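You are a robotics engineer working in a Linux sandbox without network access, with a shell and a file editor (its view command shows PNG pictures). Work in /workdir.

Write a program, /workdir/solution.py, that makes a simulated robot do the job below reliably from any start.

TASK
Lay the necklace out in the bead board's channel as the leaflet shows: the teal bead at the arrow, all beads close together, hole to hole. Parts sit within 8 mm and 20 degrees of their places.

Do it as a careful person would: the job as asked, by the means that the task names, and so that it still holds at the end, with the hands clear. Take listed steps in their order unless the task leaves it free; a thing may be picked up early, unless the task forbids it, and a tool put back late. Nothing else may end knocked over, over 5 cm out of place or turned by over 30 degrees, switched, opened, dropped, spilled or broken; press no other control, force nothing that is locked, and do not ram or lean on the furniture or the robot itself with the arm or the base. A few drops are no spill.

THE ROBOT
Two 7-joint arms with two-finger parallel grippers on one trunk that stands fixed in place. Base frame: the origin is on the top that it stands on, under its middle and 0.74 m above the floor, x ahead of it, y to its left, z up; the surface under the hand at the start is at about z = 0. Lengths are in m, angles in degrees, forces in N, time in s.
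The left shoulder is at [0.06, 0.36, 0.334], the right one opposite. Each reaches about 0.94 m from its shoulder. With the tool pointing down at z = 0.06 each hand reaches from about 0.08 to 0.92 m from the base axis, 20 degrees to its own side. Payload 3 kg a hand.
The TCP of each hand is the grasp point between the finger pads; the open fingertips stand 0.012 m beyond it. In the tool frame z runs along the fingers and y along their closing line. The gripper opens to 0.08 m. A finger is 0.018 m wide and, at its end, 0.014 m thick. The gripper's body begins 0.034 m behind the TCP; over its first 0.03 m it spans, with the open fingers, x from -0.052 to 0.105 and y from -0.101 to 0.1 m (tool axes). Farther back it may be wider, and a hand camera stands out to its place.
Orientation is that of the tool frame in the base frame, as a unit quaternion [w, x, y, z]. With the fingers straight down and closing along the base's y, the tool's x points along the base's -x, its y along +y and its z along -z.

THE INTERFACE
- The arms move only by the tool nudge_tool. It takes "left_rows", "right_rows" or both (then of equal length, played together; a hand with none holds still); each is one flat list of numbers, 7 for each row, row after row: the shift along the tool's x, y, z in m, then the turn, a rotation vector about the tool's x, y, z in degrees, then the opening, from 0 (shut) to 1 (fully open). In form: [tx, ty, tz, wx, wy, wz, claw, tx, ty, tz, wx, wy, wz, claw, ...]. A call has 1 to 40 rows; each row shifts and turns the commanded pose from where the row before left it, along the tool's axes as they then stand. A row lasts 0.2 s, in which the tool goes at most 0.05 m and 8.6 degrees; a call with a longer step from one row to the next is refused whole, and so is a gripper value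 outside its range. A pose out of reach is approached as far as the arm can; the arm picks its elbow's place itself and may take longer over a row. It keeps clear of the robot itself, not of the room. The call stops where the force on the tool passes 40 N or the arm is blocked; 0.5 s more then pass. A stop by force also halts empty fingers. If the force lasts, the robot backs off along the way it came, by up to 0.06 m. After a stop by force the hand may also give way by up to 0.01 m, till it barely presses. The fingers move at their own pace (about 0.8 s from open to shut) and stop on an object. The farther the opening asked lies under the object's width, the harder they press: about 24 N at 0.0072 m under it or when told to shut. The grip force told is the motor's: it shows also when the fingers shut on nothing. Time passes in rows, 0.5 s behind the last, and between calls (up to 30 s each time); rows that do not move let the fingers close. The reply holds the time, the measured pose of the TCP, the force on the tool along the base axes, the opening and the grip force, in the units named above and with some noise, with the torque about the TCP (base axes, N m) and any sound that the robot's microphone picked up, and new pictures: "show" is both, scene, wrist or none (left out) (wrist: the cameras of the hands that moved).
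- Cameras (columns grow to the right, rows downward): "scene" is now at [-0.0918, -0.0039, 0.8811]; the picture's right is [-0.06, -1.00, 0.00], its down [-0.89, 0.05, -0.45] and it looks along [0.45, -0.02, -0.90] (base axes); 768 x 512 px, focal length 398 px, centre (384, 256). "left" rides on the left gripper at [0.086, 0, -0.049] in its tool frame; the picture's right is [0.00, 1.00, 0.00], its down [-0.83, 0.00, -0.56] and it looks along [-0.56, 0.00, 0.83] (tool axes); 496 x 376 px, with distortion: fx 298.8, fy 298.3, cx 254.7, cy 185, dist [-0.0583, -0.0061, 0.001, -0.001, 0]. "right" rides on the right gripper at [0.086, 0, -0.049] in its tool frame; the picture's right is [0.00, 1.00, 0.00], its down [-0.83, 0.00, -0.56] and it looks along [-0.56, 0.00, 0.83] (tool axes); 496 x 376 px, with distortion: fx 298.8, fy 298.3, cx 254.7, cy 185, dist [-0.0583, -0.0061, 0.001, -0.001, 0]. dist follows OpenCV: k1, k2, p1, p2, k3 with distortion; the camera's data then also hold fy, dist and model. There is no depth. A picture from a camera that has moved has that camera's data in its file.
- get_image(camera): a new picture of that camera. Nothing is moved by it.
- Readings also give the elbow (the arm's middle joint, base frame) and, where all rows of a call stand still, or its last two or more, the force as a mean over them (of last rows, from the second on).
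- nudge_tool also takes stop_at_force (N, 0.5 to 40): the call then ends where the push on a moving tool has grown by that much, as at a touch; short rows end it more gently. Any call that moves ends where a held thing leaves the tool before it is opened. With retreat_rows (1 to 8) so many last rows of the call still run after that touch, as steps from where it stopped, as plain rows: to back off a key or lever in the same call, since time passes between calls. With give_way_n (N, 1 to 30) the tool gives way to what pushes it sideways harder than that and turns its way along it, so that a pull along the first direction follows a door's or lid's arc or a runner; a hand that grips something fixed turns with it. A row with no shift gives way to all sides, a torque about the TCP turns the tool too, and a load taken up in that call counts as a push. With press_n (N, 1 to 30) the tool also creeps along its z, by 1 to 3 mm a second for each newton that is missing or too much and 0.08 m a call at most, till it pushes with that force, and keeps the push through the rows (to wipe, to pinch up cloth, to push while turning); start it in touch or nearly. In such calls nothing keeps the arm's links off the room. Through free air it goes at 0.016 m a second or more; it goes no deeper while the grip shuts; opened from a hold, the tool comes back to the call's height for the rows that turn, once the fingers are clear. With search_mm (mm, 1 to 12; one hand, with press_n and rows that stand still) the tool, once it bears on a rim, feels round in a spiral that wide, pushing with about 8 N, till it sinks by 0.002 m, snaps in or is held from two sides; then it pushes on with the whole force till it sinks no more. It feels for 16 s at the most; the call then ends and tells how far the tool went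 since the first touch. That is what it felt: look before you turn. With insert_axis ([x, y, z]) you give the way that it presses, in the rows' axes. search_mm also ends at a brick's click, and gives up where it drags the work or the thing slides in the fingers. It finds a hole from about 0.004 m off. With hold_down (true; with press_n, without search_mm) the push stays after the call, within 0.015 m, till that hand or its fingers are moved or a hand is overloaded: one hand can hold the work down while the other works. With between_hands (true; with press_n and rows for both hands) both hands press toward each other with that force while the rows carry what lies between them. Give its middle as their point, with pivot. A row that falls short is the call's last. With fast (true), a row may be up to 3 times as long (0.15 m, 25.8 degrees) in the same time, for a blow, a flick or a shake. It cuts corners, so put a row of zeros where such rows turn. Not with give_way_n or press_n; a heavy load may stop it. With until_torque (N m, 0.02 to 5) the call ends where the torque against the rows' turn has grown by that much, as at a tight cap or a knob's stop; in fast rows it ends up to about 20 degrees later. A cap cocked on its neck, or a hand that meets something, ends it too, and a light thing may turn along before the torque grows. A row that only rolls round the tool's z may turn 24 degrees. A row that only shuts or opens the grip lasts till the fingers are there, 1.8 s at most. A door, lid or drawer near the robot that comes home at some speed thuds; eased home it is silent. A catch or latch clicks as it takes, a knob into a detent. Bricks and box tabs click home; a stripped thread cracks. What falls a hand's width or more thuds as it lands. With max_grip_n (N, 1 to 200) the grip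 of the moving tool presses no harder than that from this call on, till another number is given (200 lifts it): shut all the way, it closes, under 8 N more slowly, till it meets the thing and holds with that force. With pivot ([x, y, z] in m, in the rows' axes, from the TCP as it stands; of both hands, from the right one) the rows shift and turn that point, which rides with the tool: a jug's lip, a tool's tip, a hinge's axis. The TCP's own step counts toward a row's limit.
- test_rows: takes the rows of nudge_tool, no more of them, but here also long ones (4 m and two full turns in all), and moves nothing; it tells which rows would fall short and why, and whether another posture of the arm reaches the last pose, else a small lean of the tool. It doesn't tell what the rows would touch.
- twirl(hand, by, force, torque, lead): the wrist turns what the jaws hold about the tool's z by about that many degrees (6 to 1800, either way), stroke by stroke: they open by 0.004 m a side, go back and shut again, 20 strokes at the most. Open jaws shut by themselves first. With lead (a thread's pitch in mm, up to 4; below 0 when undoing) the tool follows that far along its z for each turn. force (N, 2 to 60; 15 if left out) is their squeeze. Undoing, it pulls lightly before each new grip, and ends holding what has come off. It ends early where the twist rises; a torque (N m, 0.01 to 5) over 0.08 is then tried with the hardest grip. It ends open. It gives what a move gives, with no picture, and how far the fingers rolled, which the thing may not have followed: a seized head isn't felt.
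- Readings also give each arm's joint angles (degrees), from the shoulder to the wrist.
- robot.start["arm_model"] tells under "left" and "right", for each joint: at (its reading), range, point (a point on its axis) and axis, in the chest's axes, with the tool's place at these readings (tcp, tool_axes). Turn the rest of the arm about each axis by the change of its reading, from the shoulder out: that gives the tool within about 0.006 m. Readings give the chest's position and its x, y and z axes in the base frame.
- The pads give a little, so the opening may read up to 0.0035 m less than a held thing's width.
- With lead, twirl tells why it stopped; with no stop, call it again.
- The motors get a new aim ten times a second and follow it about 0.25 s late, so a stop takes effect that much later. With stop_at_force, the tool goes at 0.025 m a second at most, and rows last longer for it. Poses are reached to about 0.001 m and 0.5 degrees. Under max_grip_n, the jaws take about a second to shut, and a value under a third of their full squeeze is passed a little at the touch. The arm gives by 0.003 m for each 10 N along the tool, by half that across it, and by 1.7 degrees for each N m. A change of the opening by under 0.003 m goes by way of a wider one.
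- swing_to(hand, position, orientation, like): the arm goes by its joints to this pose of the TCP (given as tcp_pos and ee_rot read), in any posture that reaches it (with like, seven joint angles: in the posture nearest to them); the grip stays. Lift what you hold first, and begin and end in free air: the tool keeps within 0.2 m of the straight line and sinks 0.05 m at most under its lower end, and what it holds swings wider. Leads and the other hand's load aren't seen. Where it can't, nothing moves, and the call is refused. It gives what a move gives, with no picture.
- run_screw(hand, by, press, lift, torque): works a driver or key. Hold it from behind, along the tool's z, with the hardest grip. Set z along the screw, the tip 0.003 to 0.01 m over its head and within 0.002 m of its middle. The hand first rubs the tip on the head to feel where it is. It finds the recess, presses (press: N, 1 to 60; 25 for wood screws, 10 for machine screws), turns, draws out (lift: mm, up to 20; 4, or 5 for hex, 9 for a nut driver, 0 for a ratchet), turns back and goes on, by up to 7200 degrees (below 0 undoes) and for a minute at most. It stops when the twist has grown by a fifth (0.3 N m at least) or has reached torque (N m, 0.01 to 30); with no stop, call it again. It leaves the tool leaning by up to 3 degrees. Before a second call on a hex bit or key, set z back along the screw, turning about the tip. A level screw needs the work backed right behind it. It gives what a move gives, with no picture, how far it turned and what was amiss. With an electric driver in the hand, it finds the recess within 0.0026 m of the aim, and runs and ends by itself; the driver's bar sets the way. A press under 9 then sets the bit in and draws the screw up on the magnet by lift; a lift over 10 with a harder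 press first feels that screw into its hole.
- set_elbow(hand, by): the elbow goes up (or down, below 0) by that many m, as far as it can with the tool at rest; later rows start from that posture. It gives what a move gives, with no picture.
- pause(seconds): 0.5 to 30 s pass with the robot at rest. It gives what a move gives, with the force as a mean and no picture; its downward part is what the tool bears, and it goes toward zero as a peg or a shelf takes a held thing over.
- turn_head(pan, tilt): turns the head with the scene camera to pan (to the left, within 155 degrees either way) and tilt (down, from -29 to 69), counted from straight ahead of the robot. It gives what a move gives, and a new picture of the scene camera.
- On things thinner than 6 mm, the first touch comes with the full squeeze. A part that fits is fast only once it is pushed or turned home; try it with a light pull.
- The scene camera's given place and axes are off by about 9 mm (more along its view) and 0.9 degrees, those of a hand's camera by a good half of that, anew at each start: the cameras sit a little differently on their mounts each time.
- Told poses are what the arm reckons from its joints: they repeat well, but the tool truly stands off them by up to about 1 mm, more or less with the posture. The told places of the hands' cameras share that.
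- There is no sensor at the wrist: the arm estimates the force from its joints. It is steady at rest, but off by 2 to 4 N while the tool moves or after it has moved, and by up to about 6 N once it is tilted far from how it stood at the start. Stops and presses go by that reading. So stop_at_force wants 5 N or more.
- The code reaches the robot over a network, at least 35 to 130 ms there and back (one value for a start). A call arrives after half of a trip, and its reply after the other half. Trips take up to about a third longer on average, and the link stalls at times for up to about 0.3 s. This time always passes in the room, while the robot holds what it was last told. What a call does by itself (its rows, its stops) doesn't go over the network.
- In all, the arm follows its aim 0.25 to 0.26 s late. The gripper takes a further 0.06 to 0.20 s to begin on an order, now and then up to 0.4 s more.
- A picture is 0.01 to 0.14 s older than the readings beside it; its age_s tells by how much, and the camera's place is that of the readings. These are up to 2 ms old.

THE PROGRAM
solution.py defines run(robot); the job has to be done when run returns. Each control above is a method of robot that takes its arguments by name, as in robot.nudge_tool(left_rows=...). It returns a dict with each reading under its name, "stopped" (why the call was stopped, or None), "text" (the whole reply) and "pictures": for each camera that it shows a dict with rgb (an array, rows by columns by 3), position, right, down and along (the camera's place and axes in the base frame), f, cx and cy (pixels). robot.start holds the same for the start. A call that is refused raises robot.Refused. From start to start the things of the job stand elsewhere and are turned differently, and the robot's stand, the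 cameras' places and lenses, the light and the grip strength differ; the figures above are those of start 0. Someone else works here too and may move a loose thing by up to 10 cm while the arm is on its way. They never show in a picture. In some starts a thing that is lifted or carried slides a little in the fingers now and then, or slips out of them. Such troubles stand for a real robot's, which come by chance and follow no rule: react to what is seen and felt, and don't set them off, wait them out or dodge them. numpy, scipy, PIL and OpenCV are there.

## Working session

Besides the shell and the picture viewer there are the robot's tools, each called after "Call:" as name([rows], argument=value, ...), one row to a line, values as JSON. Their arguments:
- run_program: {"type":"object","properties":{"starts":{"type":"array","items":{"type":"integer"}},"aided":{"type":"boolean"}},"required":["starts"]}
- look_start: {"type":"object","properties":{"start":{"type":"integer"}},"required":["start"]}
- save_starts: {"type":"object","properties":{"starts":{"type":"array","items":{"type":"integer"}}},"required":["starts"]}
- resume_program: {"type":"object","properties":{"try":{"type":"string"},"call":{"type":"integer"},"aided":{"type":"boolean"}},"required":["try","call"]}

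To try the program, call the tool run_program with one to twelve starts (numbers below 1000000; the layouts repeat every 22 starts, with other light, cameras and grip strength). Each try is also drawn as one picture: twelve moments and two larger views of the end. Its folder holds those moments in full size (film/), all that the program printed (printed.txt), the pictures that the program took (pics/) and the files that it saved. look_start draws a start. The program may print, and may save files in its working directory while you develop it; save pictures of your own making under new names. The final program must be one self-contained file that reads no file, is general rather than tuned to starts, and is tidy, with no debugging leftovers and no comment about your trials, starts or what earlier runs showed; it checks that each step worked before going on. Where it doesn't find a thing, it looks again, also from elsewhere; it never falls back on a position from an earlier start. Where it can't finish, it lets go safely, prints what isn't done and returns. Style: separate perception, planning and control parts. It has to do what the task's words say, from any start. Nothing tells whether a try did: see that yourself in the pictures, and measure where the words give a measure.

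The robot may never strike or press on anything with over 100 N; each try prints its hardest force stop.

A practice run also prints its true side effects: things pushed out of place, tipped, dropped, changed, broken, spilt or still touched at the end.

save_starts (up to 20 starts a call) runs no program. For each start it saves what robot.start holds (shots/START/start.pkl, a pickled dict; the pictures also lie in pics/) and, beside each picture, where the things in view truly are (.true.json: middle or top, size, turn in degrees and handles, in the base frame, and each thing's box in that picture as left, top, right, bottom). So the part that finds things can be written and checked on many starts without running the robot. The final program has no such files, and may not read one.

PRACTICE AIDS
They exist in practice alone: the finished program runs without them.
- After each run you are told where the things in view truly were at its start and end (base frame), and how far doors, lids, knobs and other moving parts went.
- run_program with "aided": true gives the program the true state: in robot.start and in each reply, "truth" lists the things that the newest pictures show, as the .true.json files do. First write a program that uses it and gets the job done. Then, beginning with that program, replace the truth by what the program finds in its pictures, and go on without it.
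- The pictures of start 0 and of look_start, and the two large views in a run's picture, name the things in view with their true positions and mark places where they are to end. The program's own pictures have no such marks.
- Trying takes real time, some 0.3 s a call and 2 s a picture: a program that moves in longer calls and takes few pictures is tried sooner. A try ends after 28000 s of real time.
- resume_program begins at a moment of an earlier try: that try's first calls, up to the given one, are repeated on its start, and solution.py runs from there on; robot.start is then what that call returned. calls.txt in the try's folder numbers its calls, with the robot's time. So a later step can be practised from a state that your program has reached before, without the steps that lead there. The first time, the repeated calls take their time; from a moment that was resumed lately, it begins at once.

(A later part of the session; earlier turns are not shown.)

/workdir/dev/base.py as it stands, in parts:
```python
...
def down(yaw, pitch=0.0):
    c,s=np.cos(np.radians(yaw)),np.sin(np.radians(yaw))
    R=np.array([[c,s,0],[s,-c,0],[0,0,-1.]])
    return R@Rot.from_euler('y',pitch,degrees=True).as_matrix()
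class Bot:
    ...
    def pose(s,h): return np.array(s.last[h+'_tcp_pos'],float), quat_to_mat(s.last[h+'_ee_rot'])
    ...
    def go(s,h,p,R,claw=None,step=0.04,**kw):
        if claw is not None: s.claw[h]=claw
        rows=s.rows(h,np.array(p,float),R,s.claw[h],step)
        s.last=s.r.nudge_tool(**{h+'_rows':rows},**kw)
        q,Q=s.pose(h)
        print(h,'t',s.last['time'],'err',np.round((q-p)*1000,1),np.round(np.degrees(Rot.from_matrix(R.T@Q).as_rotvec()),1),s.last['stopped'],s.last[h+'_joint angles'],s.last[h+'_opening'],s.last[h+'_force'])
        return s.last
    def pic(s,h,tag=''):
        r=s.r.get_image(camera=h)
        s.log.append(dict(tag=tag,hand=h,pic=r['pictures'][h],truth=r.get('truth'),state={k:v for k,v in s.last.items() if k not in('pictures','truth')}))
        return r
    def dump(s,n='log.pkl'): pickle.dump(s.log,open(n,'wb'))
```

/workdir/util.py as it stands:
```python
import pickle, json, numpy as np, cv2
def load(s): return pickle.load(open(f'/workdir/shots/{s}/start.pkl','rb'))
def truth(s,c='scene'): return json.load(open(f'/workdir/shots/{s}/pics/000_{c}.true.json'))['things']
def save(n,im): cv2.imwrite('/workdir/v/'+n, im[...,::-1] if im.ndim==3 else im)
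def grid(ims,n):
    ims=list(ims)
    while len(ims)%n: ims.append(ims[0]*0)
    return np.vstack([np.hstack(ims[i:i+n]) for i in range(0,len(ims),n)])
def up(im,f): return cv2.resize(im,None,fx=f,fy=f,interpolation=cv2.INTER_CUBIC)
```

View /workdir/v/a.png

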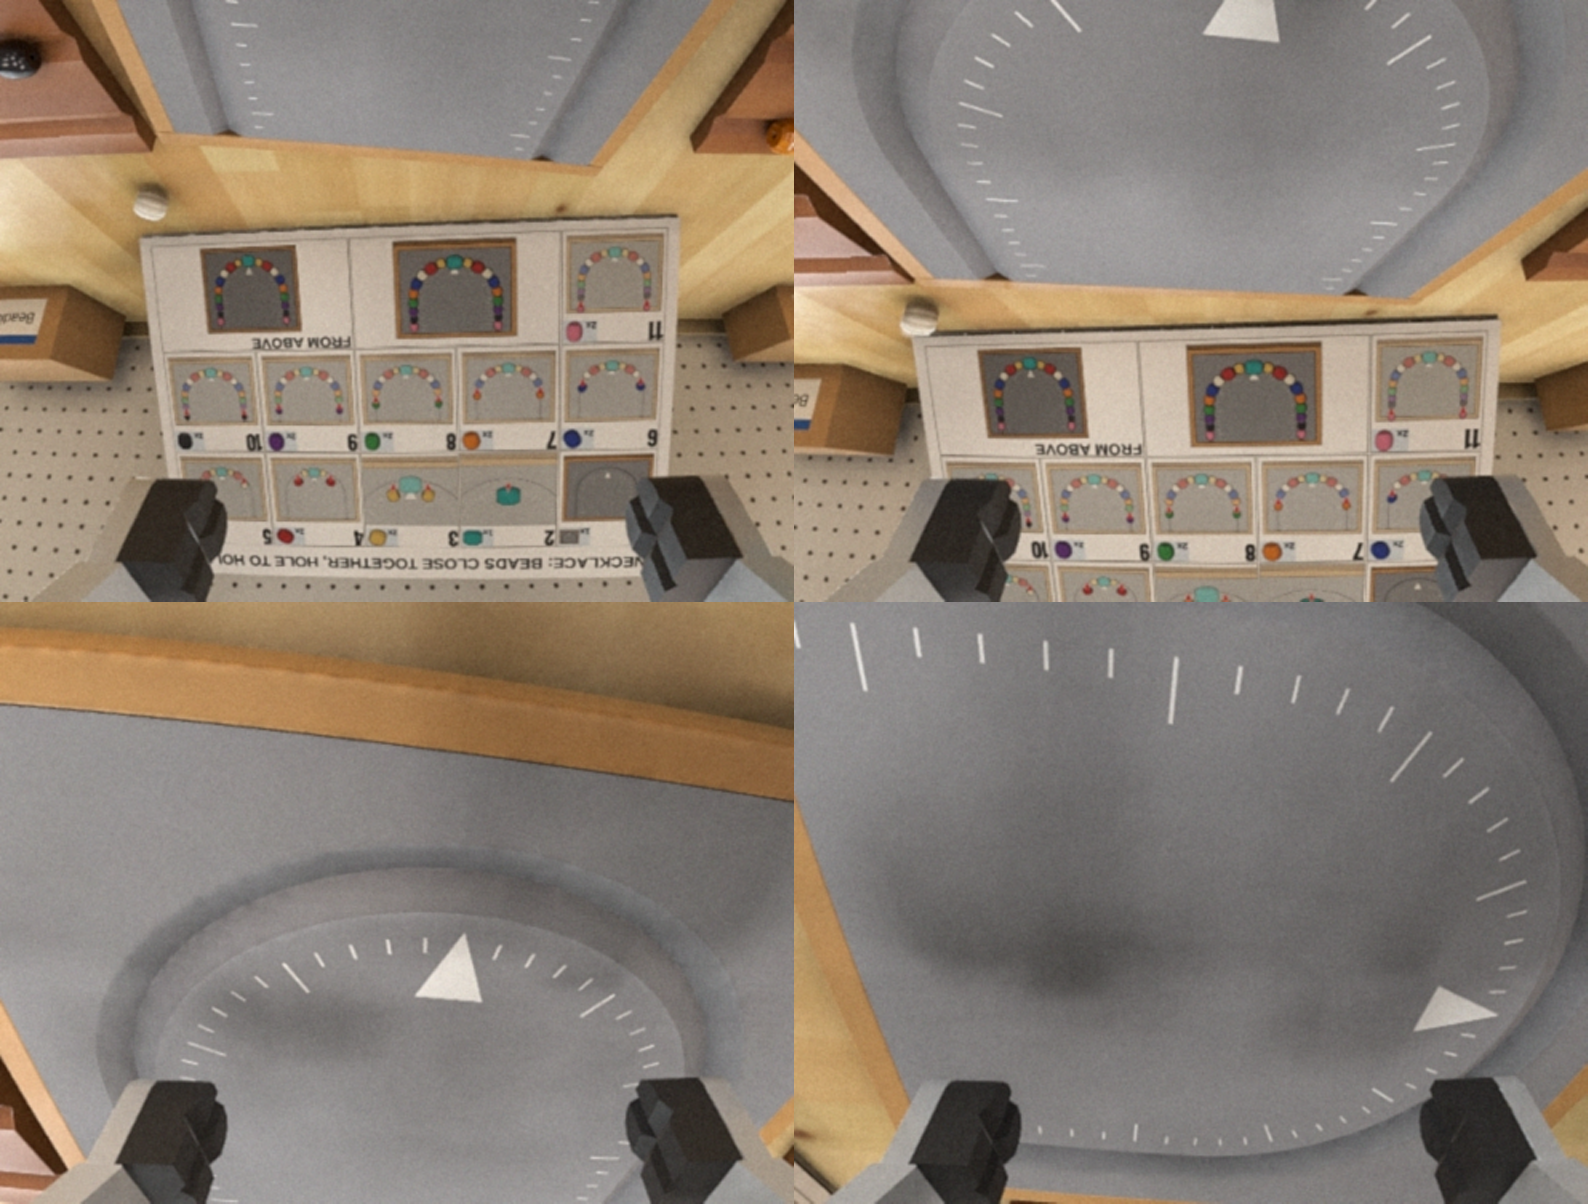

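View /workdir/v/b.png

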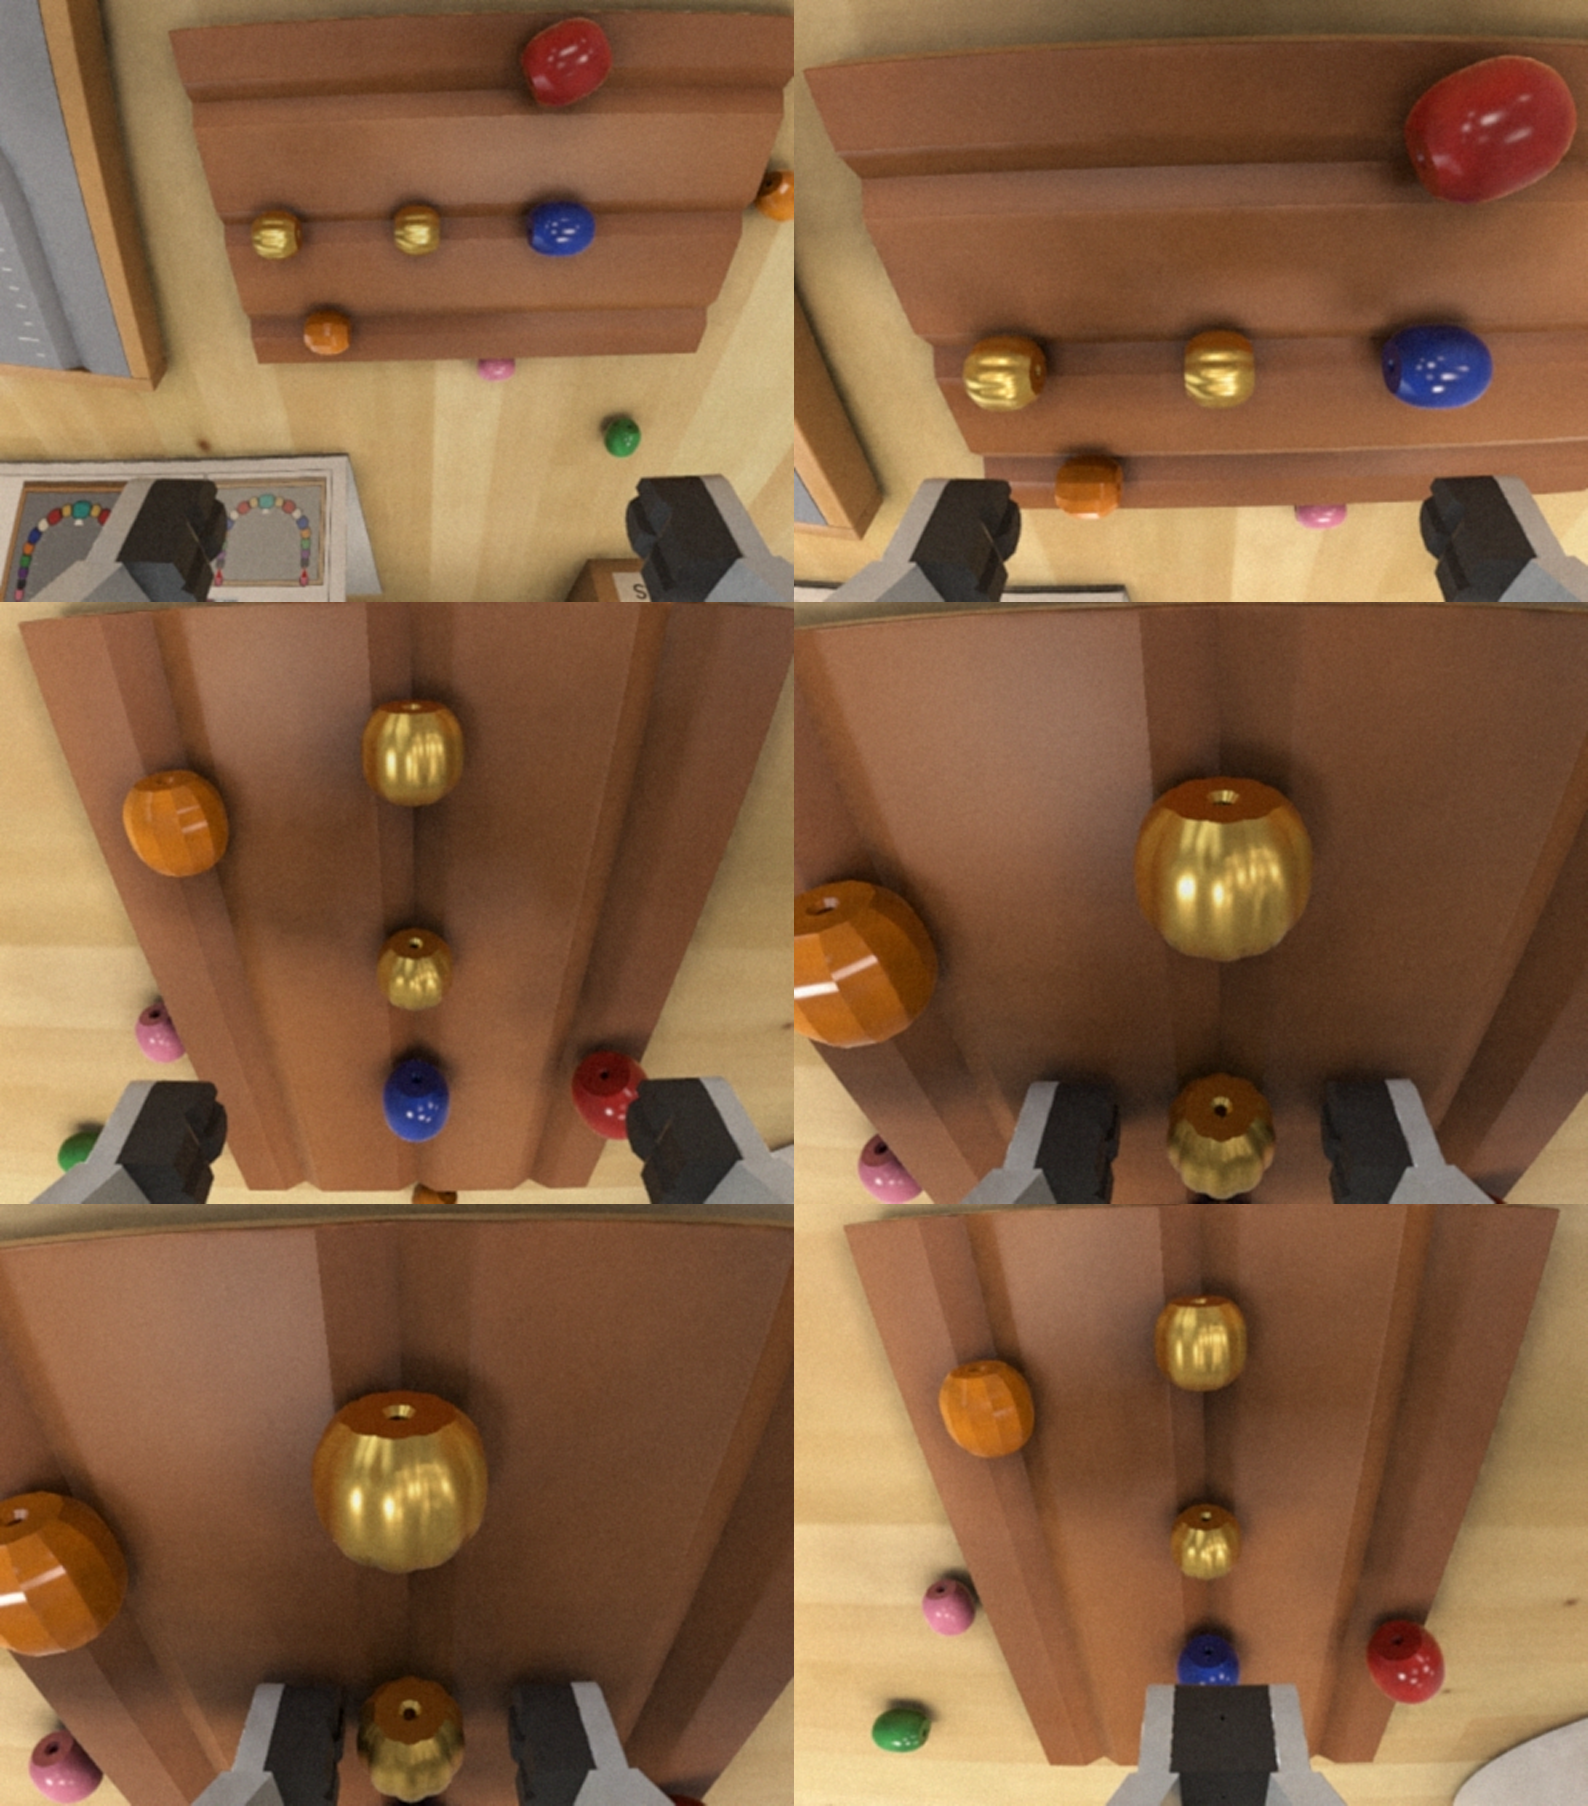

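```bash
cd /workdir; which gcc g++ cc clang; python3 -c "import numba" ; python3 -c "import torch"; python3 -c "import sklearn"; python3 -c "import matplotlib"; python3 --version; pip list 2>/dev/null | head -30
python3 -c "
from util import *
import collections
S={}
for s in range(40):
  for c in ('scene','left','right'):
    for x in truth(s,c):
        S.setdefault(x['name'],{})[s%22]=x
for n in S:
    print(n,list(S[n].values())[0]['size'])
    if 'barrel' not in n and 'melon' not in n and 'facet' not in n and n!='bead board':
        for s,x in sorted(S[n].items()): print('   ',s,x['centre'],x['yaw'])
for s in (0,1,2,3,4,5,6,7): 
    d=load(s); print(s,[(c,p['f'],p['cx'],p['cy'],p.get('dist'),p['rgb'].shape) for c,p in d['pictures'].items()])
"
```

```text
Python 3.13.15
bead board [0.244, 0.215, 0.021]
large teal barrel bead [0.032, 0.028, 0.028]
gold melon bead [0.017, 0.02, 0.02]
red barrel bead [0.024, 0.024, 0.024]
white melon bead [0.019, 0.021, 0.021]
blue barrel bead [0.023, 0.022, 0.022]
orange faceted bead [0.019, 0.02, 0.02]
green barrel bead [0.021, 0.019, 0.019]
purple faceted bead [0.018, 0.018, 0.018]
pink barrel bead [0.018, 0.016, 0.016]
pack of clasps [0.12, 0.09, 0.06]
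    6 [0.67, 0.41, 0.03] -93.0
leaflet [0.42, 0.193, 0.265]
    6 [0.603, -0.023, 0.133] -92.0
black barrel bead [0.018, 0.017, 0.017]
0 [('scene', 397.9, 384.0, 256.0, None, (512, 768, 3)), ('right', 298.8, 254.7, 185.0, array([-0.0583, -0.0061,  0.001 , -0.001 ,  0.    ]), (376, 496, 3)), ('left', 298.8, 254.7, 185.0, array([-0.0583, -0.0061,  0.001 , -0.001 ,  0.    ]), (376, 496, 3))]
1 [('scene', 312.9, 384.0, 256.0, None, (512, 768, 3)), ('right', 298.8, 254.7, 185.0, array([-0.0583, -0.0061,  0.001 , -0.001 ,  0.    ]), (376, 496, 3)), ('left', 298.8, 254.7, 185.0, array([-0.0583, -0.0061,  0.001 , -0.001 ,  0.    ]), (376, 496, 3))]
2 [('scene', 376.9, 384.0, 256.0, None, (512, 768, 3)), ('right', 298.8, 254.7, 185.0, array([-0.0583, -0.0061,  0.001 , -0.001 ,  0.    ]), (376, 496, 3)), ('left', 298.8, 254.7, 185.0, array([-0.0583, -0.0061,  0.001 , -0.001 ,  0.    ]), (376, 496, 3))]
3 [('scene', 364.6, 384.0, 256.0, None, (512, 768, 3)), ('right', 298.8, 254.7, 185.0, array([-0.0583, -0.0061,  0.001 , -0.001 ,  0.    ]), (376, 496, 3)), ('left', 298.8, 254.7, 185.0, array([-0.0583, -0.0061,  0.001 , -0.001 ,  0.    ]), (376, 496, 3))]
4 [('scene', 297.2, 384.0, 256.0, None, (512, 768, 3)), ('right', 298.8, 254.7, 185.0, array([-0.0583, -0.0061,  0.001 , -0.001 ,  0.    ]), (376, 496, 3)), ('left', 298.8, 254.7, 185.0, array([-0.0583, -0.0061,  0.001 , -0.001 ,  0.    ]), (376, 496, 3))]
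5 [('scene', 339.4, 384.0, 256.0, None, (512, 768, 3)), ('right', 298.8, 254.7, 185.0, array([-0.0583, -0.0061,  0.001 , -0.001 ,  0.    ]), (376, 496, 3)), ('left', 298.8, 254.7, 185.0, array([-0.0583, -0.0061,  0.001 , -0.001 ,  0.    ]), (376, 496, 3))]
6 [('scene', 287.3, 384.0, 256.0, None, (512, 768, 3)), ('right', 298.8, 254.7, 185.0, array([-0.0583, -0.0061,  0.001 , -0.001 ,  0.    ]), (376, 496, 3)), ('left', 298.8, 254.7, 185.0, array([-0.0583, -0.0061,  0.001 , -0.001 ,  0.    ]), (376, 496, 3))]
7 [('scene', 319.4, 384.0, 256.0, None, (512, 768, 3)), ('right', 298.8, 254.7, 185.0, array([-0.0583, -0.0061,  0.001 , -0.001 ,  0.    ]), (376, 496, 3)), ('left', 298.8, 254.7, 185.0, array([-0.0583, -0.0061,  0.001 , -0.001 ,  0.    ]), (376, 496, 3))]which: no gcc in (/usr/local/sbin:/usr/local/bin:/usr/sbin:/usr/bin:/sbin:/bin)
which: no g++ in (/usr/local/sbin:/usr/local/bin:/usr/sbin:/usr/bin:/sbin:/bin)
which: no cc in (/usr/local/sbin:/usr/local/bin:/usr/sbin:/usr/bin:/sbin:/bin)
which: no clang in (/usr/local/sbin:/usr/local/bin:/usr/sbin:/usr/bin:/sbin:/bin)
Traceback (most recent call last):
  File "<string>", line 1, in <module>
    import numba
ModuleNotFoundError: No module named 'numba'
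Traceback (most recent call last):
  File "<string>", line 1, in <module>
    import torch
ModuleNotFoundError: No module named 'torch'
Traceback (most recent call last):
  File "<string>", line 1, in <module>
    import sklearn
ModuleNotFoundError: No module named 'sklearn'
Traceback (most recent call last):
  File "<string>", line 1, in <module>
    import matplotlib
ModuleNotFoundError: No module named 'matplotlib'
```

```bash
cd /workdir; cat > dev/t2.py <<'E'
def run(robot):
    b=Bot(robot)
    def q(R):
        x=Rot.from_matrix(R).as_quat(); return [float(x[3]),float(x[0]),float(x[1]),float(x[2])]
    def swing(h,p,R,like=None):
        try:
            kw={} if like is None else dict(like=like)
            b.last=robot.swing_to(hand=h,position=[float(v) for v in p],orientation=q(R),**kw)
            print('swing',b.last['time'],b.last[h+'_tcp_pos'],b.last[h+'_joint angles'],b.last['stopped'],b.last['text'].split('\n')[-1])
        except robot.Refused as e: print('refused',e)
    def test(h,p,R):
        p0,R0=b.pose(h)
        rows=list(R0.T@(np.array(p)-p0))+list(np.degrees(Rot.from_matrix(R0.T@R).as_rotvec()))+[1]
        t=time.time()
        r=robot.test_rows(**{h+'_rows':[float(v) for v in rows]})
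        print(h,p,round(time.time()-t,2),{k:v for k,v in r.items() if k not in('truth',)})
    b.go('left',[0.45,0.2,0.35],down(180))
    swing('left',[0.1,0.72,0.38],down(265),[-84,-35,0,150,0,60,0])
    swing('right',[0.1,-0.72,0.38],down(95),[-84,-35,0,150,0,60,0])
    b.pic('scene')
    swing('right',[0.35,-0.1,0.3],down(220),[40,-35,0,150,0,60,0])
    test('right',[0.3,0,0.03],down(220))
    test('right',[0.207,-0.356,0.03],down(220))
    test('right',[0.089,0.229,0.017],down(220))
    test('right',[0.089,0.229,0.017],down(270))
    test('right',[0.089,0.229,0.017],down(180))
    test('right',[0.27,0.39,0.03],down(250))
    test('right',[0.27,0.45,0.03],down(250))
    # board from above
    for yaw in (180,225,270,135):
        R=down(yaw,34); c=np.array([0.238,-0.074,0.02])
        cam=c+[0,0,0.24]
        b.go('right',cam-R@np.array([0.086,0,-0.049]),R); b.pic('right')
    # leaflet
    R=down(180,-35)
    for p in ([0.40,-0.10,0.09],[0.45,-0.10,0.06],[0.47,-0.14,0.06],[0.47,-0.05,0.06]):
        b.go('right',p,R,stop_at_force=8) if p[0]>0.41 else b.go('right',p,R); b.pic('right')
    b.go('right',[0.3,-0.1,0.2],down(180))
    b.pic('scene')
    b.dump()
E
cat dev/base.py dev/t2.py > solution.py; python3 -c "
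from util import *
import sys; sys.path.insert(0,'dev')
from base import *
print(down(180,34)@np.array([-0.56,0,0.83]), down(180,-35)@np.array([-0.56,0,0.83]))
# leaflet foot in start 0
p=load(0)['pictures']['scene']
for u,v in [(220+418/4,70+598/4),(220+1064/4,70+532/4)]:
    d=p['along']+p['right']*(u-p['cx'])/p['f']+p['down']*(v-p['cy'])/p['f']; print(p['position']-d*p['position'][2]/d[2])
"
```

```text
[ 1.30930750e-04 -1.60343924e-20 -1.00124921e+00] [ 9.34793587e-01 -1.14479197e-16 -3.58693392e-01]
[0.46081817 0.11995937 0.        ]
[ 4.88373142e-01 -3.06817592e-01  1.11022302e-16]
```

```bash
cd /workdir; python3 - <<'E'
s=open('dev/t2.py').read()
s=s.replace("R=down(180,-35)","R=down(180,-20)").replace("[0.40,-0.10,0.09],[0.45,-0.10,0.06],[0.47,-0.14,0.06],[0.47,-0.05,0.06]","[0.40,-0.10,0.10],[0.455,-0.08,0.065],[0.46,-0.14,0.065],[0.465,-0.20,0.065],[0.465,-0.22,0.07]")
open('dev/t2.py','w').write(s)
E
cat dev/base.py dev/t2.py > solution.py
```

```text
(no output)
```

Call:
run_program(starts=[0], aided=true)

```text
start 0: the program ran to its end; ended at 19 s after 32 calls; force stops 1, the hardest at 40 N; side effects: none; picture: runs/005_start0/film.png
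truly, at the start (base frame, m): bead board middle [0.238, -0.074, 0.01], turned -98.0 degrees; large teal barrel bead middle [0.109, 0.111, 0.014], turned -147.0 degrees; gold melon bead middle [0.272, 0.167, 0.019], turned -89.0 degrees; gold melon bead middle [0.273, 0.111, 0.019], turned -89.0 degrees; red barrel bead middle [0.21, 0.215, 0.025], turned -63.0 degrees; red barrel bead middle [0.207, -0.356, 0.025], turned -70.0 degrees; white melon bead middle [0.401, -0.255, 0.011], turned -130.0 degrees; white melon bead middle [0.27, -0.307, 0.02], turned -90.0 degrees; blue barrel bead middle [0.383, -0.469, 0.011], turned -50.0 degrees; blue barrel bead middle [0.271, 0.223, 0.021], turned -89.0 degrees; orange faceted bead middle [0.323, 0.127, 0.019], turned -89.0 degrees; orange faceted bead middle [0.261, 0.318, 0.01], turned -122.0 degrees; green barrel bead middle [0.411, 0.287, 0.01], turned 173.0 degrees; green barrel bead middle [0.22, -0.307, 0.02], turned 56.0 degrees; purple faceted bead middle [0.314, -0.474, 0.009], turned 93.0 degrees; purple faceted bead middle [0.089, 0.229, 0.009], turned -42.0 degrees
truly, at the end (base frame, m): bead board middle [0.238, -0.074, 0.01], turned -98.0 degrees; large teal barrel bead middle [0.109, 0.111, 0.014], turned -147.0 degrees; gold melon bead middle [0.272, 0.167, 0.019], turned -89.0 degrees; gold melon bead middle [0.273, 0.111, 0.019], turned -89.0 degrees; red barrel bead middle [0.21, 0.215, 0.025], turned -63.0 degrees; red barrel bead middle [0.207, -0.356, 0.025], turned -70.0 degrees; white melon bead middle [0.401, -0.255, 0.011], turned -130.0 degrees; white melon bead middle [0.27, -0.307, 0.02], turned -90.0 degrees; blue barrel bead middle [0.383, -0.469, 0.011], turned -50.0 degrees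; blue barrel bead middle [0.271, 0.223, 0.021], turned -89.0 degrees; orange faceted bead middle [0.323, 0.127, 0.019], turned -89.0 degrees; orange faceted bead middle [0.261, 0.318, 0.01], turned -122.0 degrees; green barrel bead middle [0.411, 0.287, 0.01], turned 173.0 degrees; green barrel bead middle [0.22, -0.307, 0.02], turned 56.0 degrees; purple faceted bead middle [0.314, -0.474, 0.009], turned 93.0 degrees; purple faceted bead middle [0.089, 0.229, 0.009], turned -42.0 degrees
right hand would fall short: row 1 (row 1: the arm would meet the robot's body; short by 0.821 m and 69.0 degrees; no clear posture reaches the last pose from here)", 'right hand would fall short': "row 1 (row 1: the arm would meet the robot's body; short by 0.821 m and 69.0 degrees; no clear posture reaches the last pose from here)", 'pictures': {}}
right [0.27, 0.39, 0.03] 0.3 {'stopped': None, 'text': "right hand would fall short: row 1 (row 1: the arm would meet the robot's body; short by 0.955 m and 126.0 degrees; another posture of the arm reaches the last pose)", 'right hand would fall short': "row 1 (row 1: the arm would meet the robot's body; short by 0.955 m and 126.0 degrees; another posture of the arm reaches the last pose)", 'pictures': {}}
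right [0.27, 0.45, 0.03] 0.36 {'stopped': None, 'text': "right hand would fall short: row 1 (row 1: the arm would meet the robot's body; short by 1.012 m and 127.0 degrees; no clear posture reaches the last pose from here)", 'right hand would fall short': "row 1 (row 1: the arm would meet the robot's body; short by 1.012 m and 127.0 degrees; no clear posture reaches the last pose from here)", 'pictures': {}}
right t 11.3 err [-101.9 -356.8  114.1] [-13.6 -15.   45.3] None [-2.5, -78.5, -23.9, 173.7, -18.4, 99.9, 42.8] 0.08 [0.0, 0.0, -0.8]
right t 12.1 err [ -88.9 -387.7  113.9] [-33.5  -9.2  85.7] None [-2.6, -78.4, -23.9, 173.7, -18.3, 99.8, 42.8] 0.08 [0.2, 0.2, -0.8]
right t 12.9 err [ -57.8 -400.6  113.9] [-53.9  -0.9 125.4] None [-2.6, -78.4, -23.9, 173.7, -18.3, 99.8, 42.8] 0.08 [0.3, 0.2, -0.5]
right t 13.7 err [ -88.8 -325.7  113.9] [  5.4 -18.7   4.5] None [-2.6, -78.4, -23.9, 173.7, -18.3, 99.8, 42.8] 0.08 [0.4, -0.1, -0.5]
right t 14.5 err [-219.8 -330.7  185.2] [ 8.5 35.9 47.4] None [-2.6, -78.4, -23.9, 173.7, -18.3, 99.8, 42.8] 0.08 [0.5, -0.1, -0.6]
right t 15.3 err [-274.8 -350.7  220.2] [ 8.5 35.9 47.4] None [-2.6, -78.4, -23.9, 173.7, -18.3, 99.8, 42.8] 0.08 [0.5, 0.1, -0.7]
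right t 16.1 err [-279.8 -290.7  220.2] [ 8.5 35.9 47.4] None [-2.6, -78.4, -23.9, 173.7, -18.3, 99.8, 42.8] 0.08 [0.3, 0.3, -0.6]
right t 16.9 err [-284.8 -230.7  220.2] [ 8.5 35.9 47.4] None [-2.6, -78.4, -23.9, 173.7, -18.3, 99.8, 42.8] 0.08 [0.3, 0.3, -0.8]
right t 17.8 err [-284.8 -210.7  215.2] [ 8.5 35.9 47.4] None [-2.6, -78.4, -23.9, 173.7, -18.3, 99.8, 42.8] 0.08 [0.2, 0.4, -0.9]
right t 18.6 err [-119.8 -330.7   85.2] [ 0.1 17.  47.5] None [-2.6, -78.4, -23.9, 173.7, -18.3, 99.8, 42.8] 0.08 [0.1, 0.2, -0.8]
```

```bash
cd /workdir; head -12 runs/005_start0/printed.txt | cut -c1-330
```

```text
left t 1.6 err [ 0.5  0.1 -0.4] [ 0.2 -0.1 -0.1] None [22.8, -22.8, -0.5, 139.8, -0.1, 62.8, 22.4] 0.08 [0.7, -1.5, 1.0]
swing 4.0 [0.4002, 0.5552, 0.3668] [-28.2, -29.1, -1.5, 142.5, -0.5, 66.3, 11.9] stopped (left hand): the force on the tool passed its limit at 40 N (the readings are from after the stop); the commanded pose is now the measured one stopped (left hand): the force on the tool passed its limit at 40 N (the readings are from after t
swing 7.0 [0.0993, -0.7196, 0.3799] [-81.9, -35.2, -1.7, 145.0, -0.7, 70.4, 2.1] None stops so far: 1, the hardest at 40 N
refused it found no way there; nothing moved
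right [0.3, 0, 0.03] 0.21 {'stopped': None, 'text': 'right hand would fall short: row 1 (row 1: joint 2, 4 at its end (1 is at the shoulder); short by 0.605 m and 91.0 degrees; another posture of the arm reaches the last pose)', 'right hand would fall short': 'row 1 (row 1: joint 2, 4 at its end (1 is at the shoulder); short by 
right [0.207, -0.356, 0.03] 0.23 {'stopped': None, 'text': "right hand would fall short: row 1 (row 1: the arm would meet the robot's body; short by 0.314 m and 76.0 degrees; no clear posture reaches the last pose from here; it does with the tool turned by [2.0, 30.0, 0.0] degrees about the base axes)", 'right hand would fall sh
right [0.089, 0.229, 0.017] 0.27 {'stopped': None, 'text': "right hand would fall short: row 1 (row 1: the arm would meet the robot's body; short by 0.821 m and 101.0 degrees; no clear posture reaches the last pose from here)", 'right hand would fall short': "row 1 (row 1: the arm would meet the robot's body; short by 0.821 m an
right [0.089, 0.229, 0.017] 0.27 {'stopped': None, 'text': "right hand would fall short: row 1 (row 1: the arm would meet the robot's body; short by 0.821 m and 142.0 degrees; no clear posture reaches the last pose from here; it does with the tool turned by [21.0, 21.0, 0.0] degrees about the base axes)", 'right hand would fall 
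right [0.089, 0.229, 0.017] 0.27 {'stopped': None, 'text': "right hand would fall short: row 1 (row 1: the arm would meet the robot's body; short by 0.821 m and 69.0 degrees; no clear posture reaches the last pose from here)", 'right hand would fall short': "row 1 (row 1: the arm would meet the robot's body; short by 0.821 m and
right [0.27, 0.39, 0.03] 0.3 {'stopped': None, 'text': "right hand would fall short: row 1 (row 1: the arm would meet the robot's body; short by 0.955 m and 126.0 degrees; another posture of the arm reaches the last pose)", 'right hand would fall short': "row 1 (row 1: the arm would meet the robot's body; short by 0.955 m and 12
right [0.27, 0.45, 0.03] 0.36 {'stopped': None, 'text': "right hand would fall short: row 1 (row 1: the arm would meet the robot's body; short by 1.012 m and 127.0 degrees; no clear posture reaches the last pose from here)", 'right hand would fall short': "row 1 (row 1: the arm would meet the robot's body; short by 1.012 m and 1
right t 11.3 err [-101.9 -356.8  114.1] [-13.6 -15.   45.3] None [-2.5, -78.5, -23.9, 173.7, -18.4, 99.9, 42.8] 0.08 [0.0, 0.0, -0.8]
```

View /workdir/runs/005_start0/film.png

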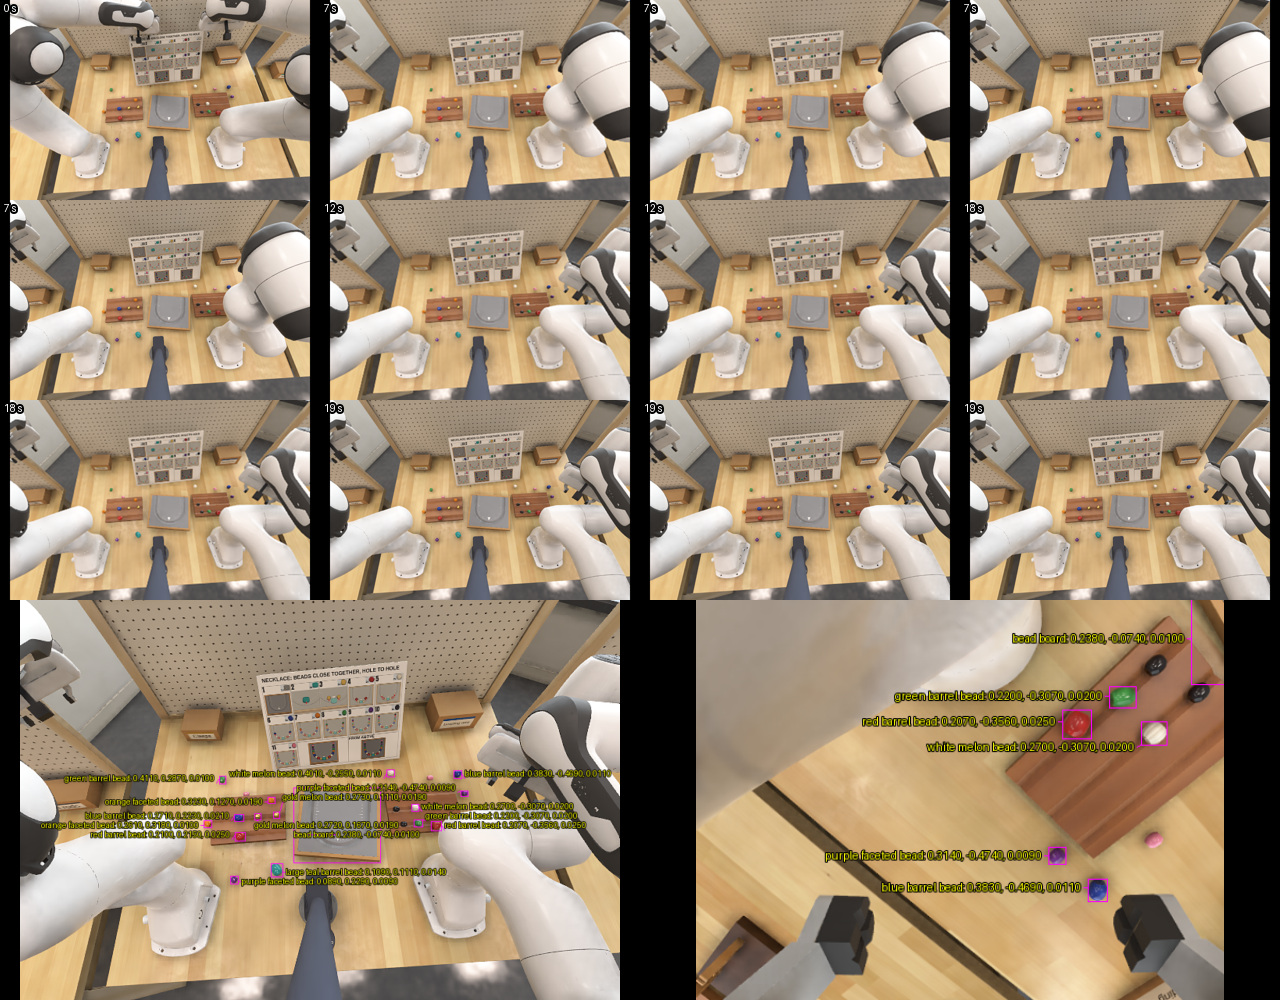

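```bash
cd /workdir; ls runs/005_start0/film; python3 -c "
from util import *
L=pickle.load(open('runs/005_start0/log.pkl','rb'))
save('a.png',np.vstack([up(L[0]['pic']['rgb'],1.5),up(load(4)['pictures']['scene']['rgb'],1.5)]))
"
```

```text
00_0s.png
01_7s.png
02_7s.png
03_7s.png
04_7s.png
05_12s.png
06_12s.png
07_18s.png
08_18s.png
09_19s.png
10_19s.png
11_19s.png
```

View /workdir/v/a.png

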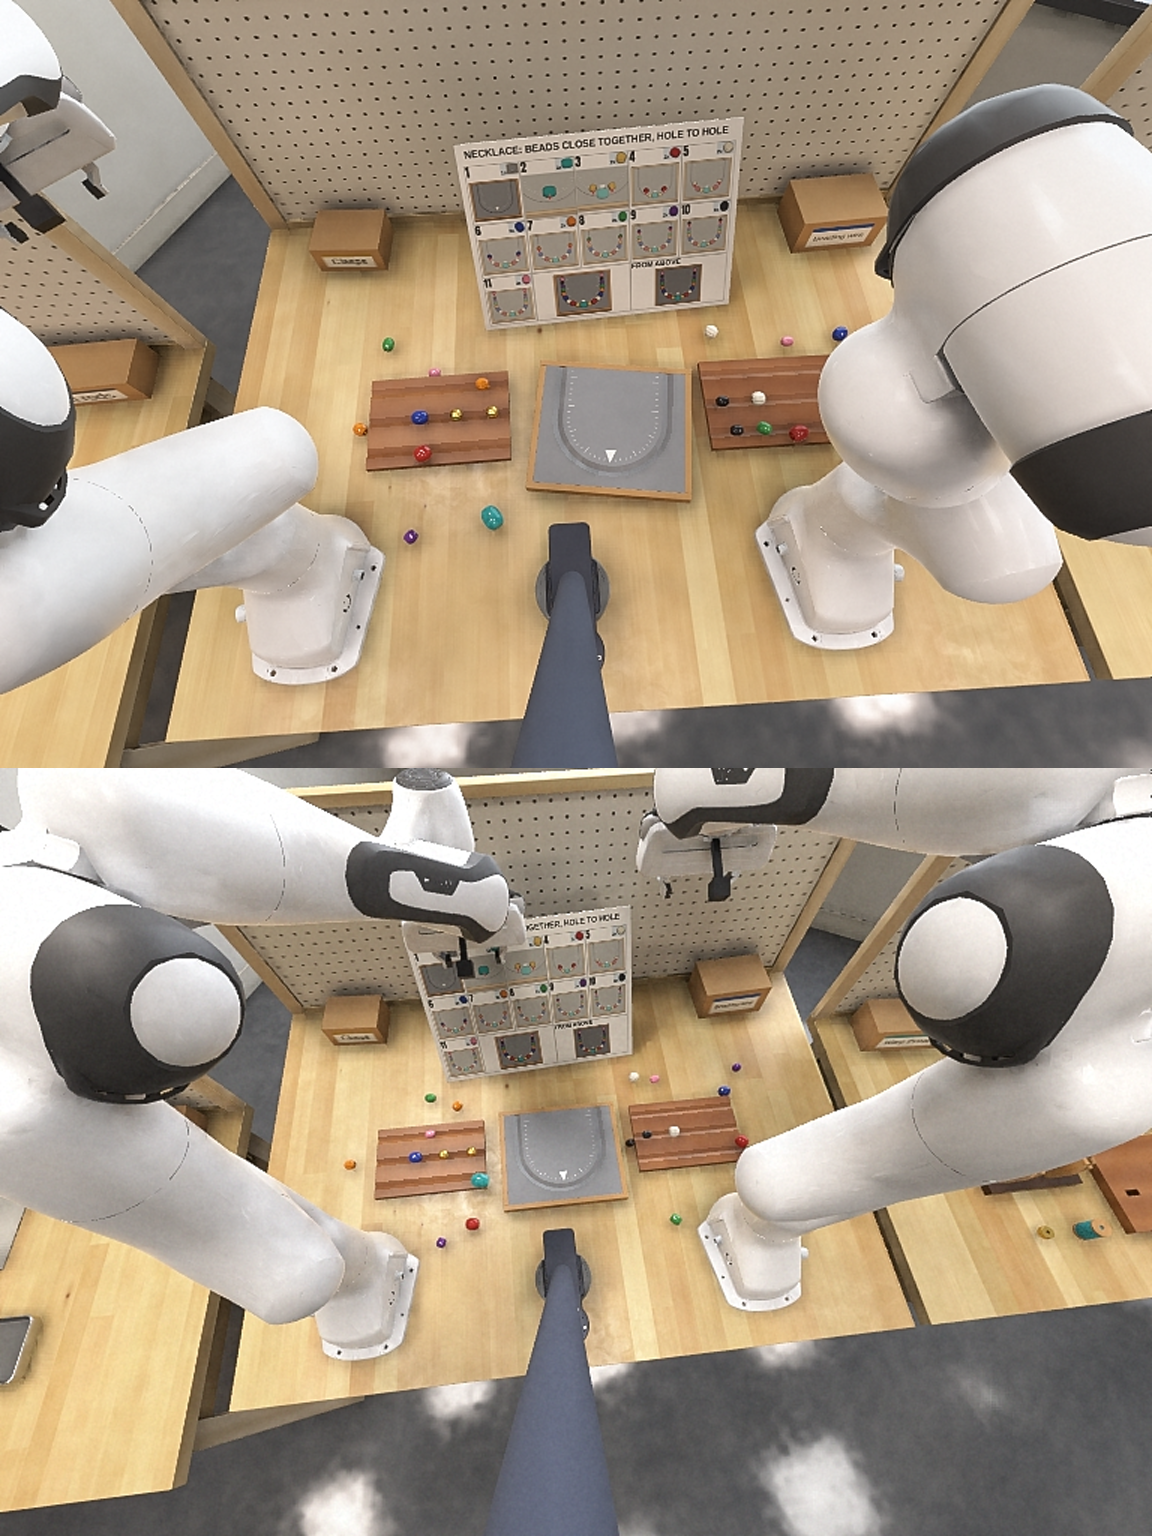

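```bash
cd /workdir; cat > dev/kin0.py <<'E'
class Kin:
    def __init__(s,start,h):
        m=start['arm_model'][h]
        s.at=np.radians(m['at']); s.rng=np.radians(m['range'])
        C=np.array(start['chest axes'],float).T; o=np.array(start['chest position'],float)
        s.pt=np.array(m['point'])@C.T+o; ax=np.array(m['axis'])@C.T; s.ax=ax/np.linalg.norm(ax,axis=1)[:,None]
        s.tcp=C@np.array(m['tcp'])+o; s.R=C@np.array(m['tool_axes']).T
    def fk(s,q):
        R=np.eye(3);t=np.zeros(3);P=[];A=[]
        for i in range(7):
            P.append(R@s.pt[i]+t);A.append(R@s.ax[i])
            Q=cv2.Rodrigues(s.ax[i]*(q[i]-s.at[i]))[0]
            t=t+R@(s.pt[i]-Q@s.pt[i]);R=R@Q
        return R@s.tcp+t,R@s.R,np.array(P),np.array(A)
    def ik(s,p,R,q,n=60):
        q=np.array(q,float)
        for i in range(n):
            p0,R0,P,A=s.fk(q)
            e=np.r_[p-p0,0.3*cv2.Rodrigues(R@R0.T)[0].ravel()]
            if np.linalg.norm(e)<1e-4: return q
            J=np.vstack([np.cross(A,p0-P).T,0.3*A.T])
            free=np.ones(7)
            for k in range(2):
                Jf=J*free
                dq=Jf.T@np.linalg.solve(Jf@Jf.T+1e-4*np.eye(6),e)
                free=free*~(((q+dq<s.rng[:,0]+0.02)&(q<s.rng[:,0]+0.03))|((q+dq>s.rng[:,1]-0.02)&(q>s.rng[:,1]-0.03)))
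            dq*=min(1,0.4/np.abs(dq).max())
            q=np.clip(q+dq,s.rng[:,0]+0.02,s.rng[:,1]-0.02)
        return None
E
python3 - <<'E'
from util import *
exec(open('dev/base.py').read()); exec(open('dev/kin0.py').read())
d=load(0); K=Kin(d,'right')
p,R,_,_=K.fk(np.radians([-2.5, -78.5, -23.9, 173.7, -18.4, 99.9, 42.8])); print(p)
p,R,P,A=K.fk(np.radians([0,0,0,90,0,90,0])); print(p,R.round(2),P.round(4),A.round(2))
p,R,P,A=Kin(d,'left').fk(np.radians([0,0,0,90,0,90,0])); print(p,R.round(2),P.round(4),A.round(2))
for s in range(22):
    T={}
    for ss in (s,s+22):
        if ss<40:
            for c in ('scene','left','right'):
                for x in truth(ss,c):
                    if 'bead' in x['name'] and 'board' not in x['name']: T[(x['name'],round(x['centre'][0],2),round(x['centre'][1],2))]=x
    out=[]
    for x in T.values():
        c=np.array(x['centre']); r=sorted([np.hypot(c[0]-.06,c[1]-y) for y in (.36,-.36)])
        if r[0]<0.27 and (r[1]>0.74 or r[0]<0.17) or c[0]<0.11: out.append(f"{x['name'].split()[0]}({c[0]:.2f},{c[1]:.2f}) {r[0]:.2f}/{r[1]:.2f}")
    print(s,len(T),'; '.join(out))
E
```

```text
[ 0.18020859 -0.43086453  0.28563518]
[ 0.61457627 -0.35988992  0.52561292] [[-1. -0.  0.]
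 [-0.  1. -0.]
 [-0. -0. -1.]] [[ 0.06   -0.3601  0.334 ]
 [ 0.06   -0.3601  0.334 ]
 [ 0.06   -0.36    0.6501]
 [ 0.1425 -0.36    0.6501]
 [ 0.5266 -0.36    0.7326]
 [ 0.5266 -0.36    0.7326]
 [ 0.6145 -0.36    0.6256]] [[ 0.  0.  1.]
 [-0.  1.  0.]
 [ 0.  0.  1.]
 [-0.  1.  0.]
 [ 1.  0.  0.]
 [-0.  1. -0.]
 [ 0. -0. -1.]]
[0.61423734 0.36017521 0.52559894] [[-1. -0.  0.]
 [-0.  1. -0.]
 [-0. -0. -1.]] [[0.0598 0.3599 0.334 ]
 [0.0598 0.3599 0.334 ]
 [0.0598 0.3599 0.6501]
 [0.1423 0.3599 0.6501]
 [0.5263 0.3601 0.7325]
 [0.5263 0.3601 0.7325]
 [0.6143 0.3601 0.6256]] [[ 0.  0. -1.]
 [-0.  1.  0.]
 [ 0.  0. -1.]
 [-0.  1.  0.]
 [-1. -0. -0.]
 [-0.  1.  0.]
 [-0.  0.  1.]]
0 15 large(0.11,0.11) 0.25/0.47; red(0.21,-0.36) 0.15/0.73; green(0.22,-0.31) 0.17/0.69; purple(0.09,0.23) 0.13/0.59
1 15 red(0.27,0.39) 0.21/0.78; red(0.17,-0.28) 0.14/0.64; blue(0.32,0.37) 0.26/0.78; purple(0.22,-0.31) 0.16/0.69; purple(0.21,0.37) 0.15/0.75
2 15 large(0.06,0.15) 0.21/0.52; red(0.14,0.23) 0.15/0.60; red(0.24,-0.41) 0.19/0.79; orange(0.32,0.37) 0.26/0.78; green(0.09,-0.21) 0.15/0.57; purple(0.29,-0.42) 0.24/0.82; purple(0.21,0.28) 0.17/0.66
3 15 red(0.15,-0.22) 0.17/0.58; orange(0.33,0.38) 0.27/0.78; green(0.28,0.38) 0.22/0.77; purple(0.32,-0.37) 0.26/0.77
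4 15 red(0.23,-0.39) 0.17/0.77; orange(0.27,0.41) 0.22/0.80; green(0.09,-0.23) 0.14/0.59; purple(0.09,0.22) 0.14/0.58
5 15 orange(0.30,0.38) 0.24/0.78; purple(0.25,0.40) 0.20/0.78
6 18 purple(0.22,0.32) 0.17/0.70
7 15 red(0.27,0.38) 0.21/0.77; red(0.17,-0.26) 0.15/0.63; blue(0.32,0.37) 0.26/0.78; purple(0.33,-0.35) 0.27/0.76
8 16 orange(0.29,0.38) 0.23/0.77; green(0.18,-0.31) 0.13/0.68
9 16 red(0.13,-0.27) 0.11/0.63
10 15 white(0.32,-0.36) 0.26/0.76; green(0.27,-0.41) 0.22/0.80
11 16 large(0.14,0.23) 0.15/0.60; red(0.27,0.39) 0.21/0.78; blue(0.32,0.37) 0.26/0.78; purple(0.28,-0.38) 0.22/0.77
12 16 red(0.25,-0.38) 0.19/0.77; green(0.17,-0.29) 0.14/0.66; purple(0.30,-0.43) 0.25/0.83; purple(0.13,0.25) 0.13/0.62; purple(0.12,0.25) 0.13/0.62
13 15 gold(0.29,0.36) 0.23/0.76; red(0.25,0.39) 0.19/0.77; red(0.08,-0.20) 0.16/0.57; blue(0.30,0.41) 0.24/0.81; orange(0.30,0.47) 0.27/0.87
14 17 red(0.14,0.24) 0.15/0.60; red(0.17,-0.35) 0.11/0.72; purple(0.32,-0.37) 0.26/0.77; purple(0.23,0.36) 0.17/0.74
15 15 red(0.20,-0.35) 0.14/0.73; blue(0.32,-0.41) 0.27/0.82; orange(0.32,0.38) 0.26/0.78; green(0.22,-0.31) 0.17/0.69; purple(0.24,-0.39) 0.18/0.77; purple(0.19,0.36) 0.13/0.73
16 16 red(0.21,-0.46) 0.18/0.83; orange(0.32,0.35) 0.26/0.76; purple(0.16,0.24) 0.15/0.61
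17 15 blue(0.32,0.37) 0.26/0.78
18 15 red(0.18,0.27) 0.15/0.64; red(0.25,-0.38) 0.19/0.76; green(0.15,-0.25) 0.14/0.62
19 15 red(0.22,-0.35) 0.16/0.73; purple(0.31,-0.44) 0.26/0.83; purple(0.19,0.36) 0.13/0.73
20 15 white(0.33,-0.35) 0.27/0.76; black(0.17,-0.27) 0.14/0.64
21 15 large(0.10,0.08) 0.29/0.44; red(0.14,-0.26) 0.12/0.63; orange(0.29,0.37) 0.23/0.77; purple(0.25,-0.45) 0.21/0.83; purple(0.15,0.27) 0.13/0.64
```

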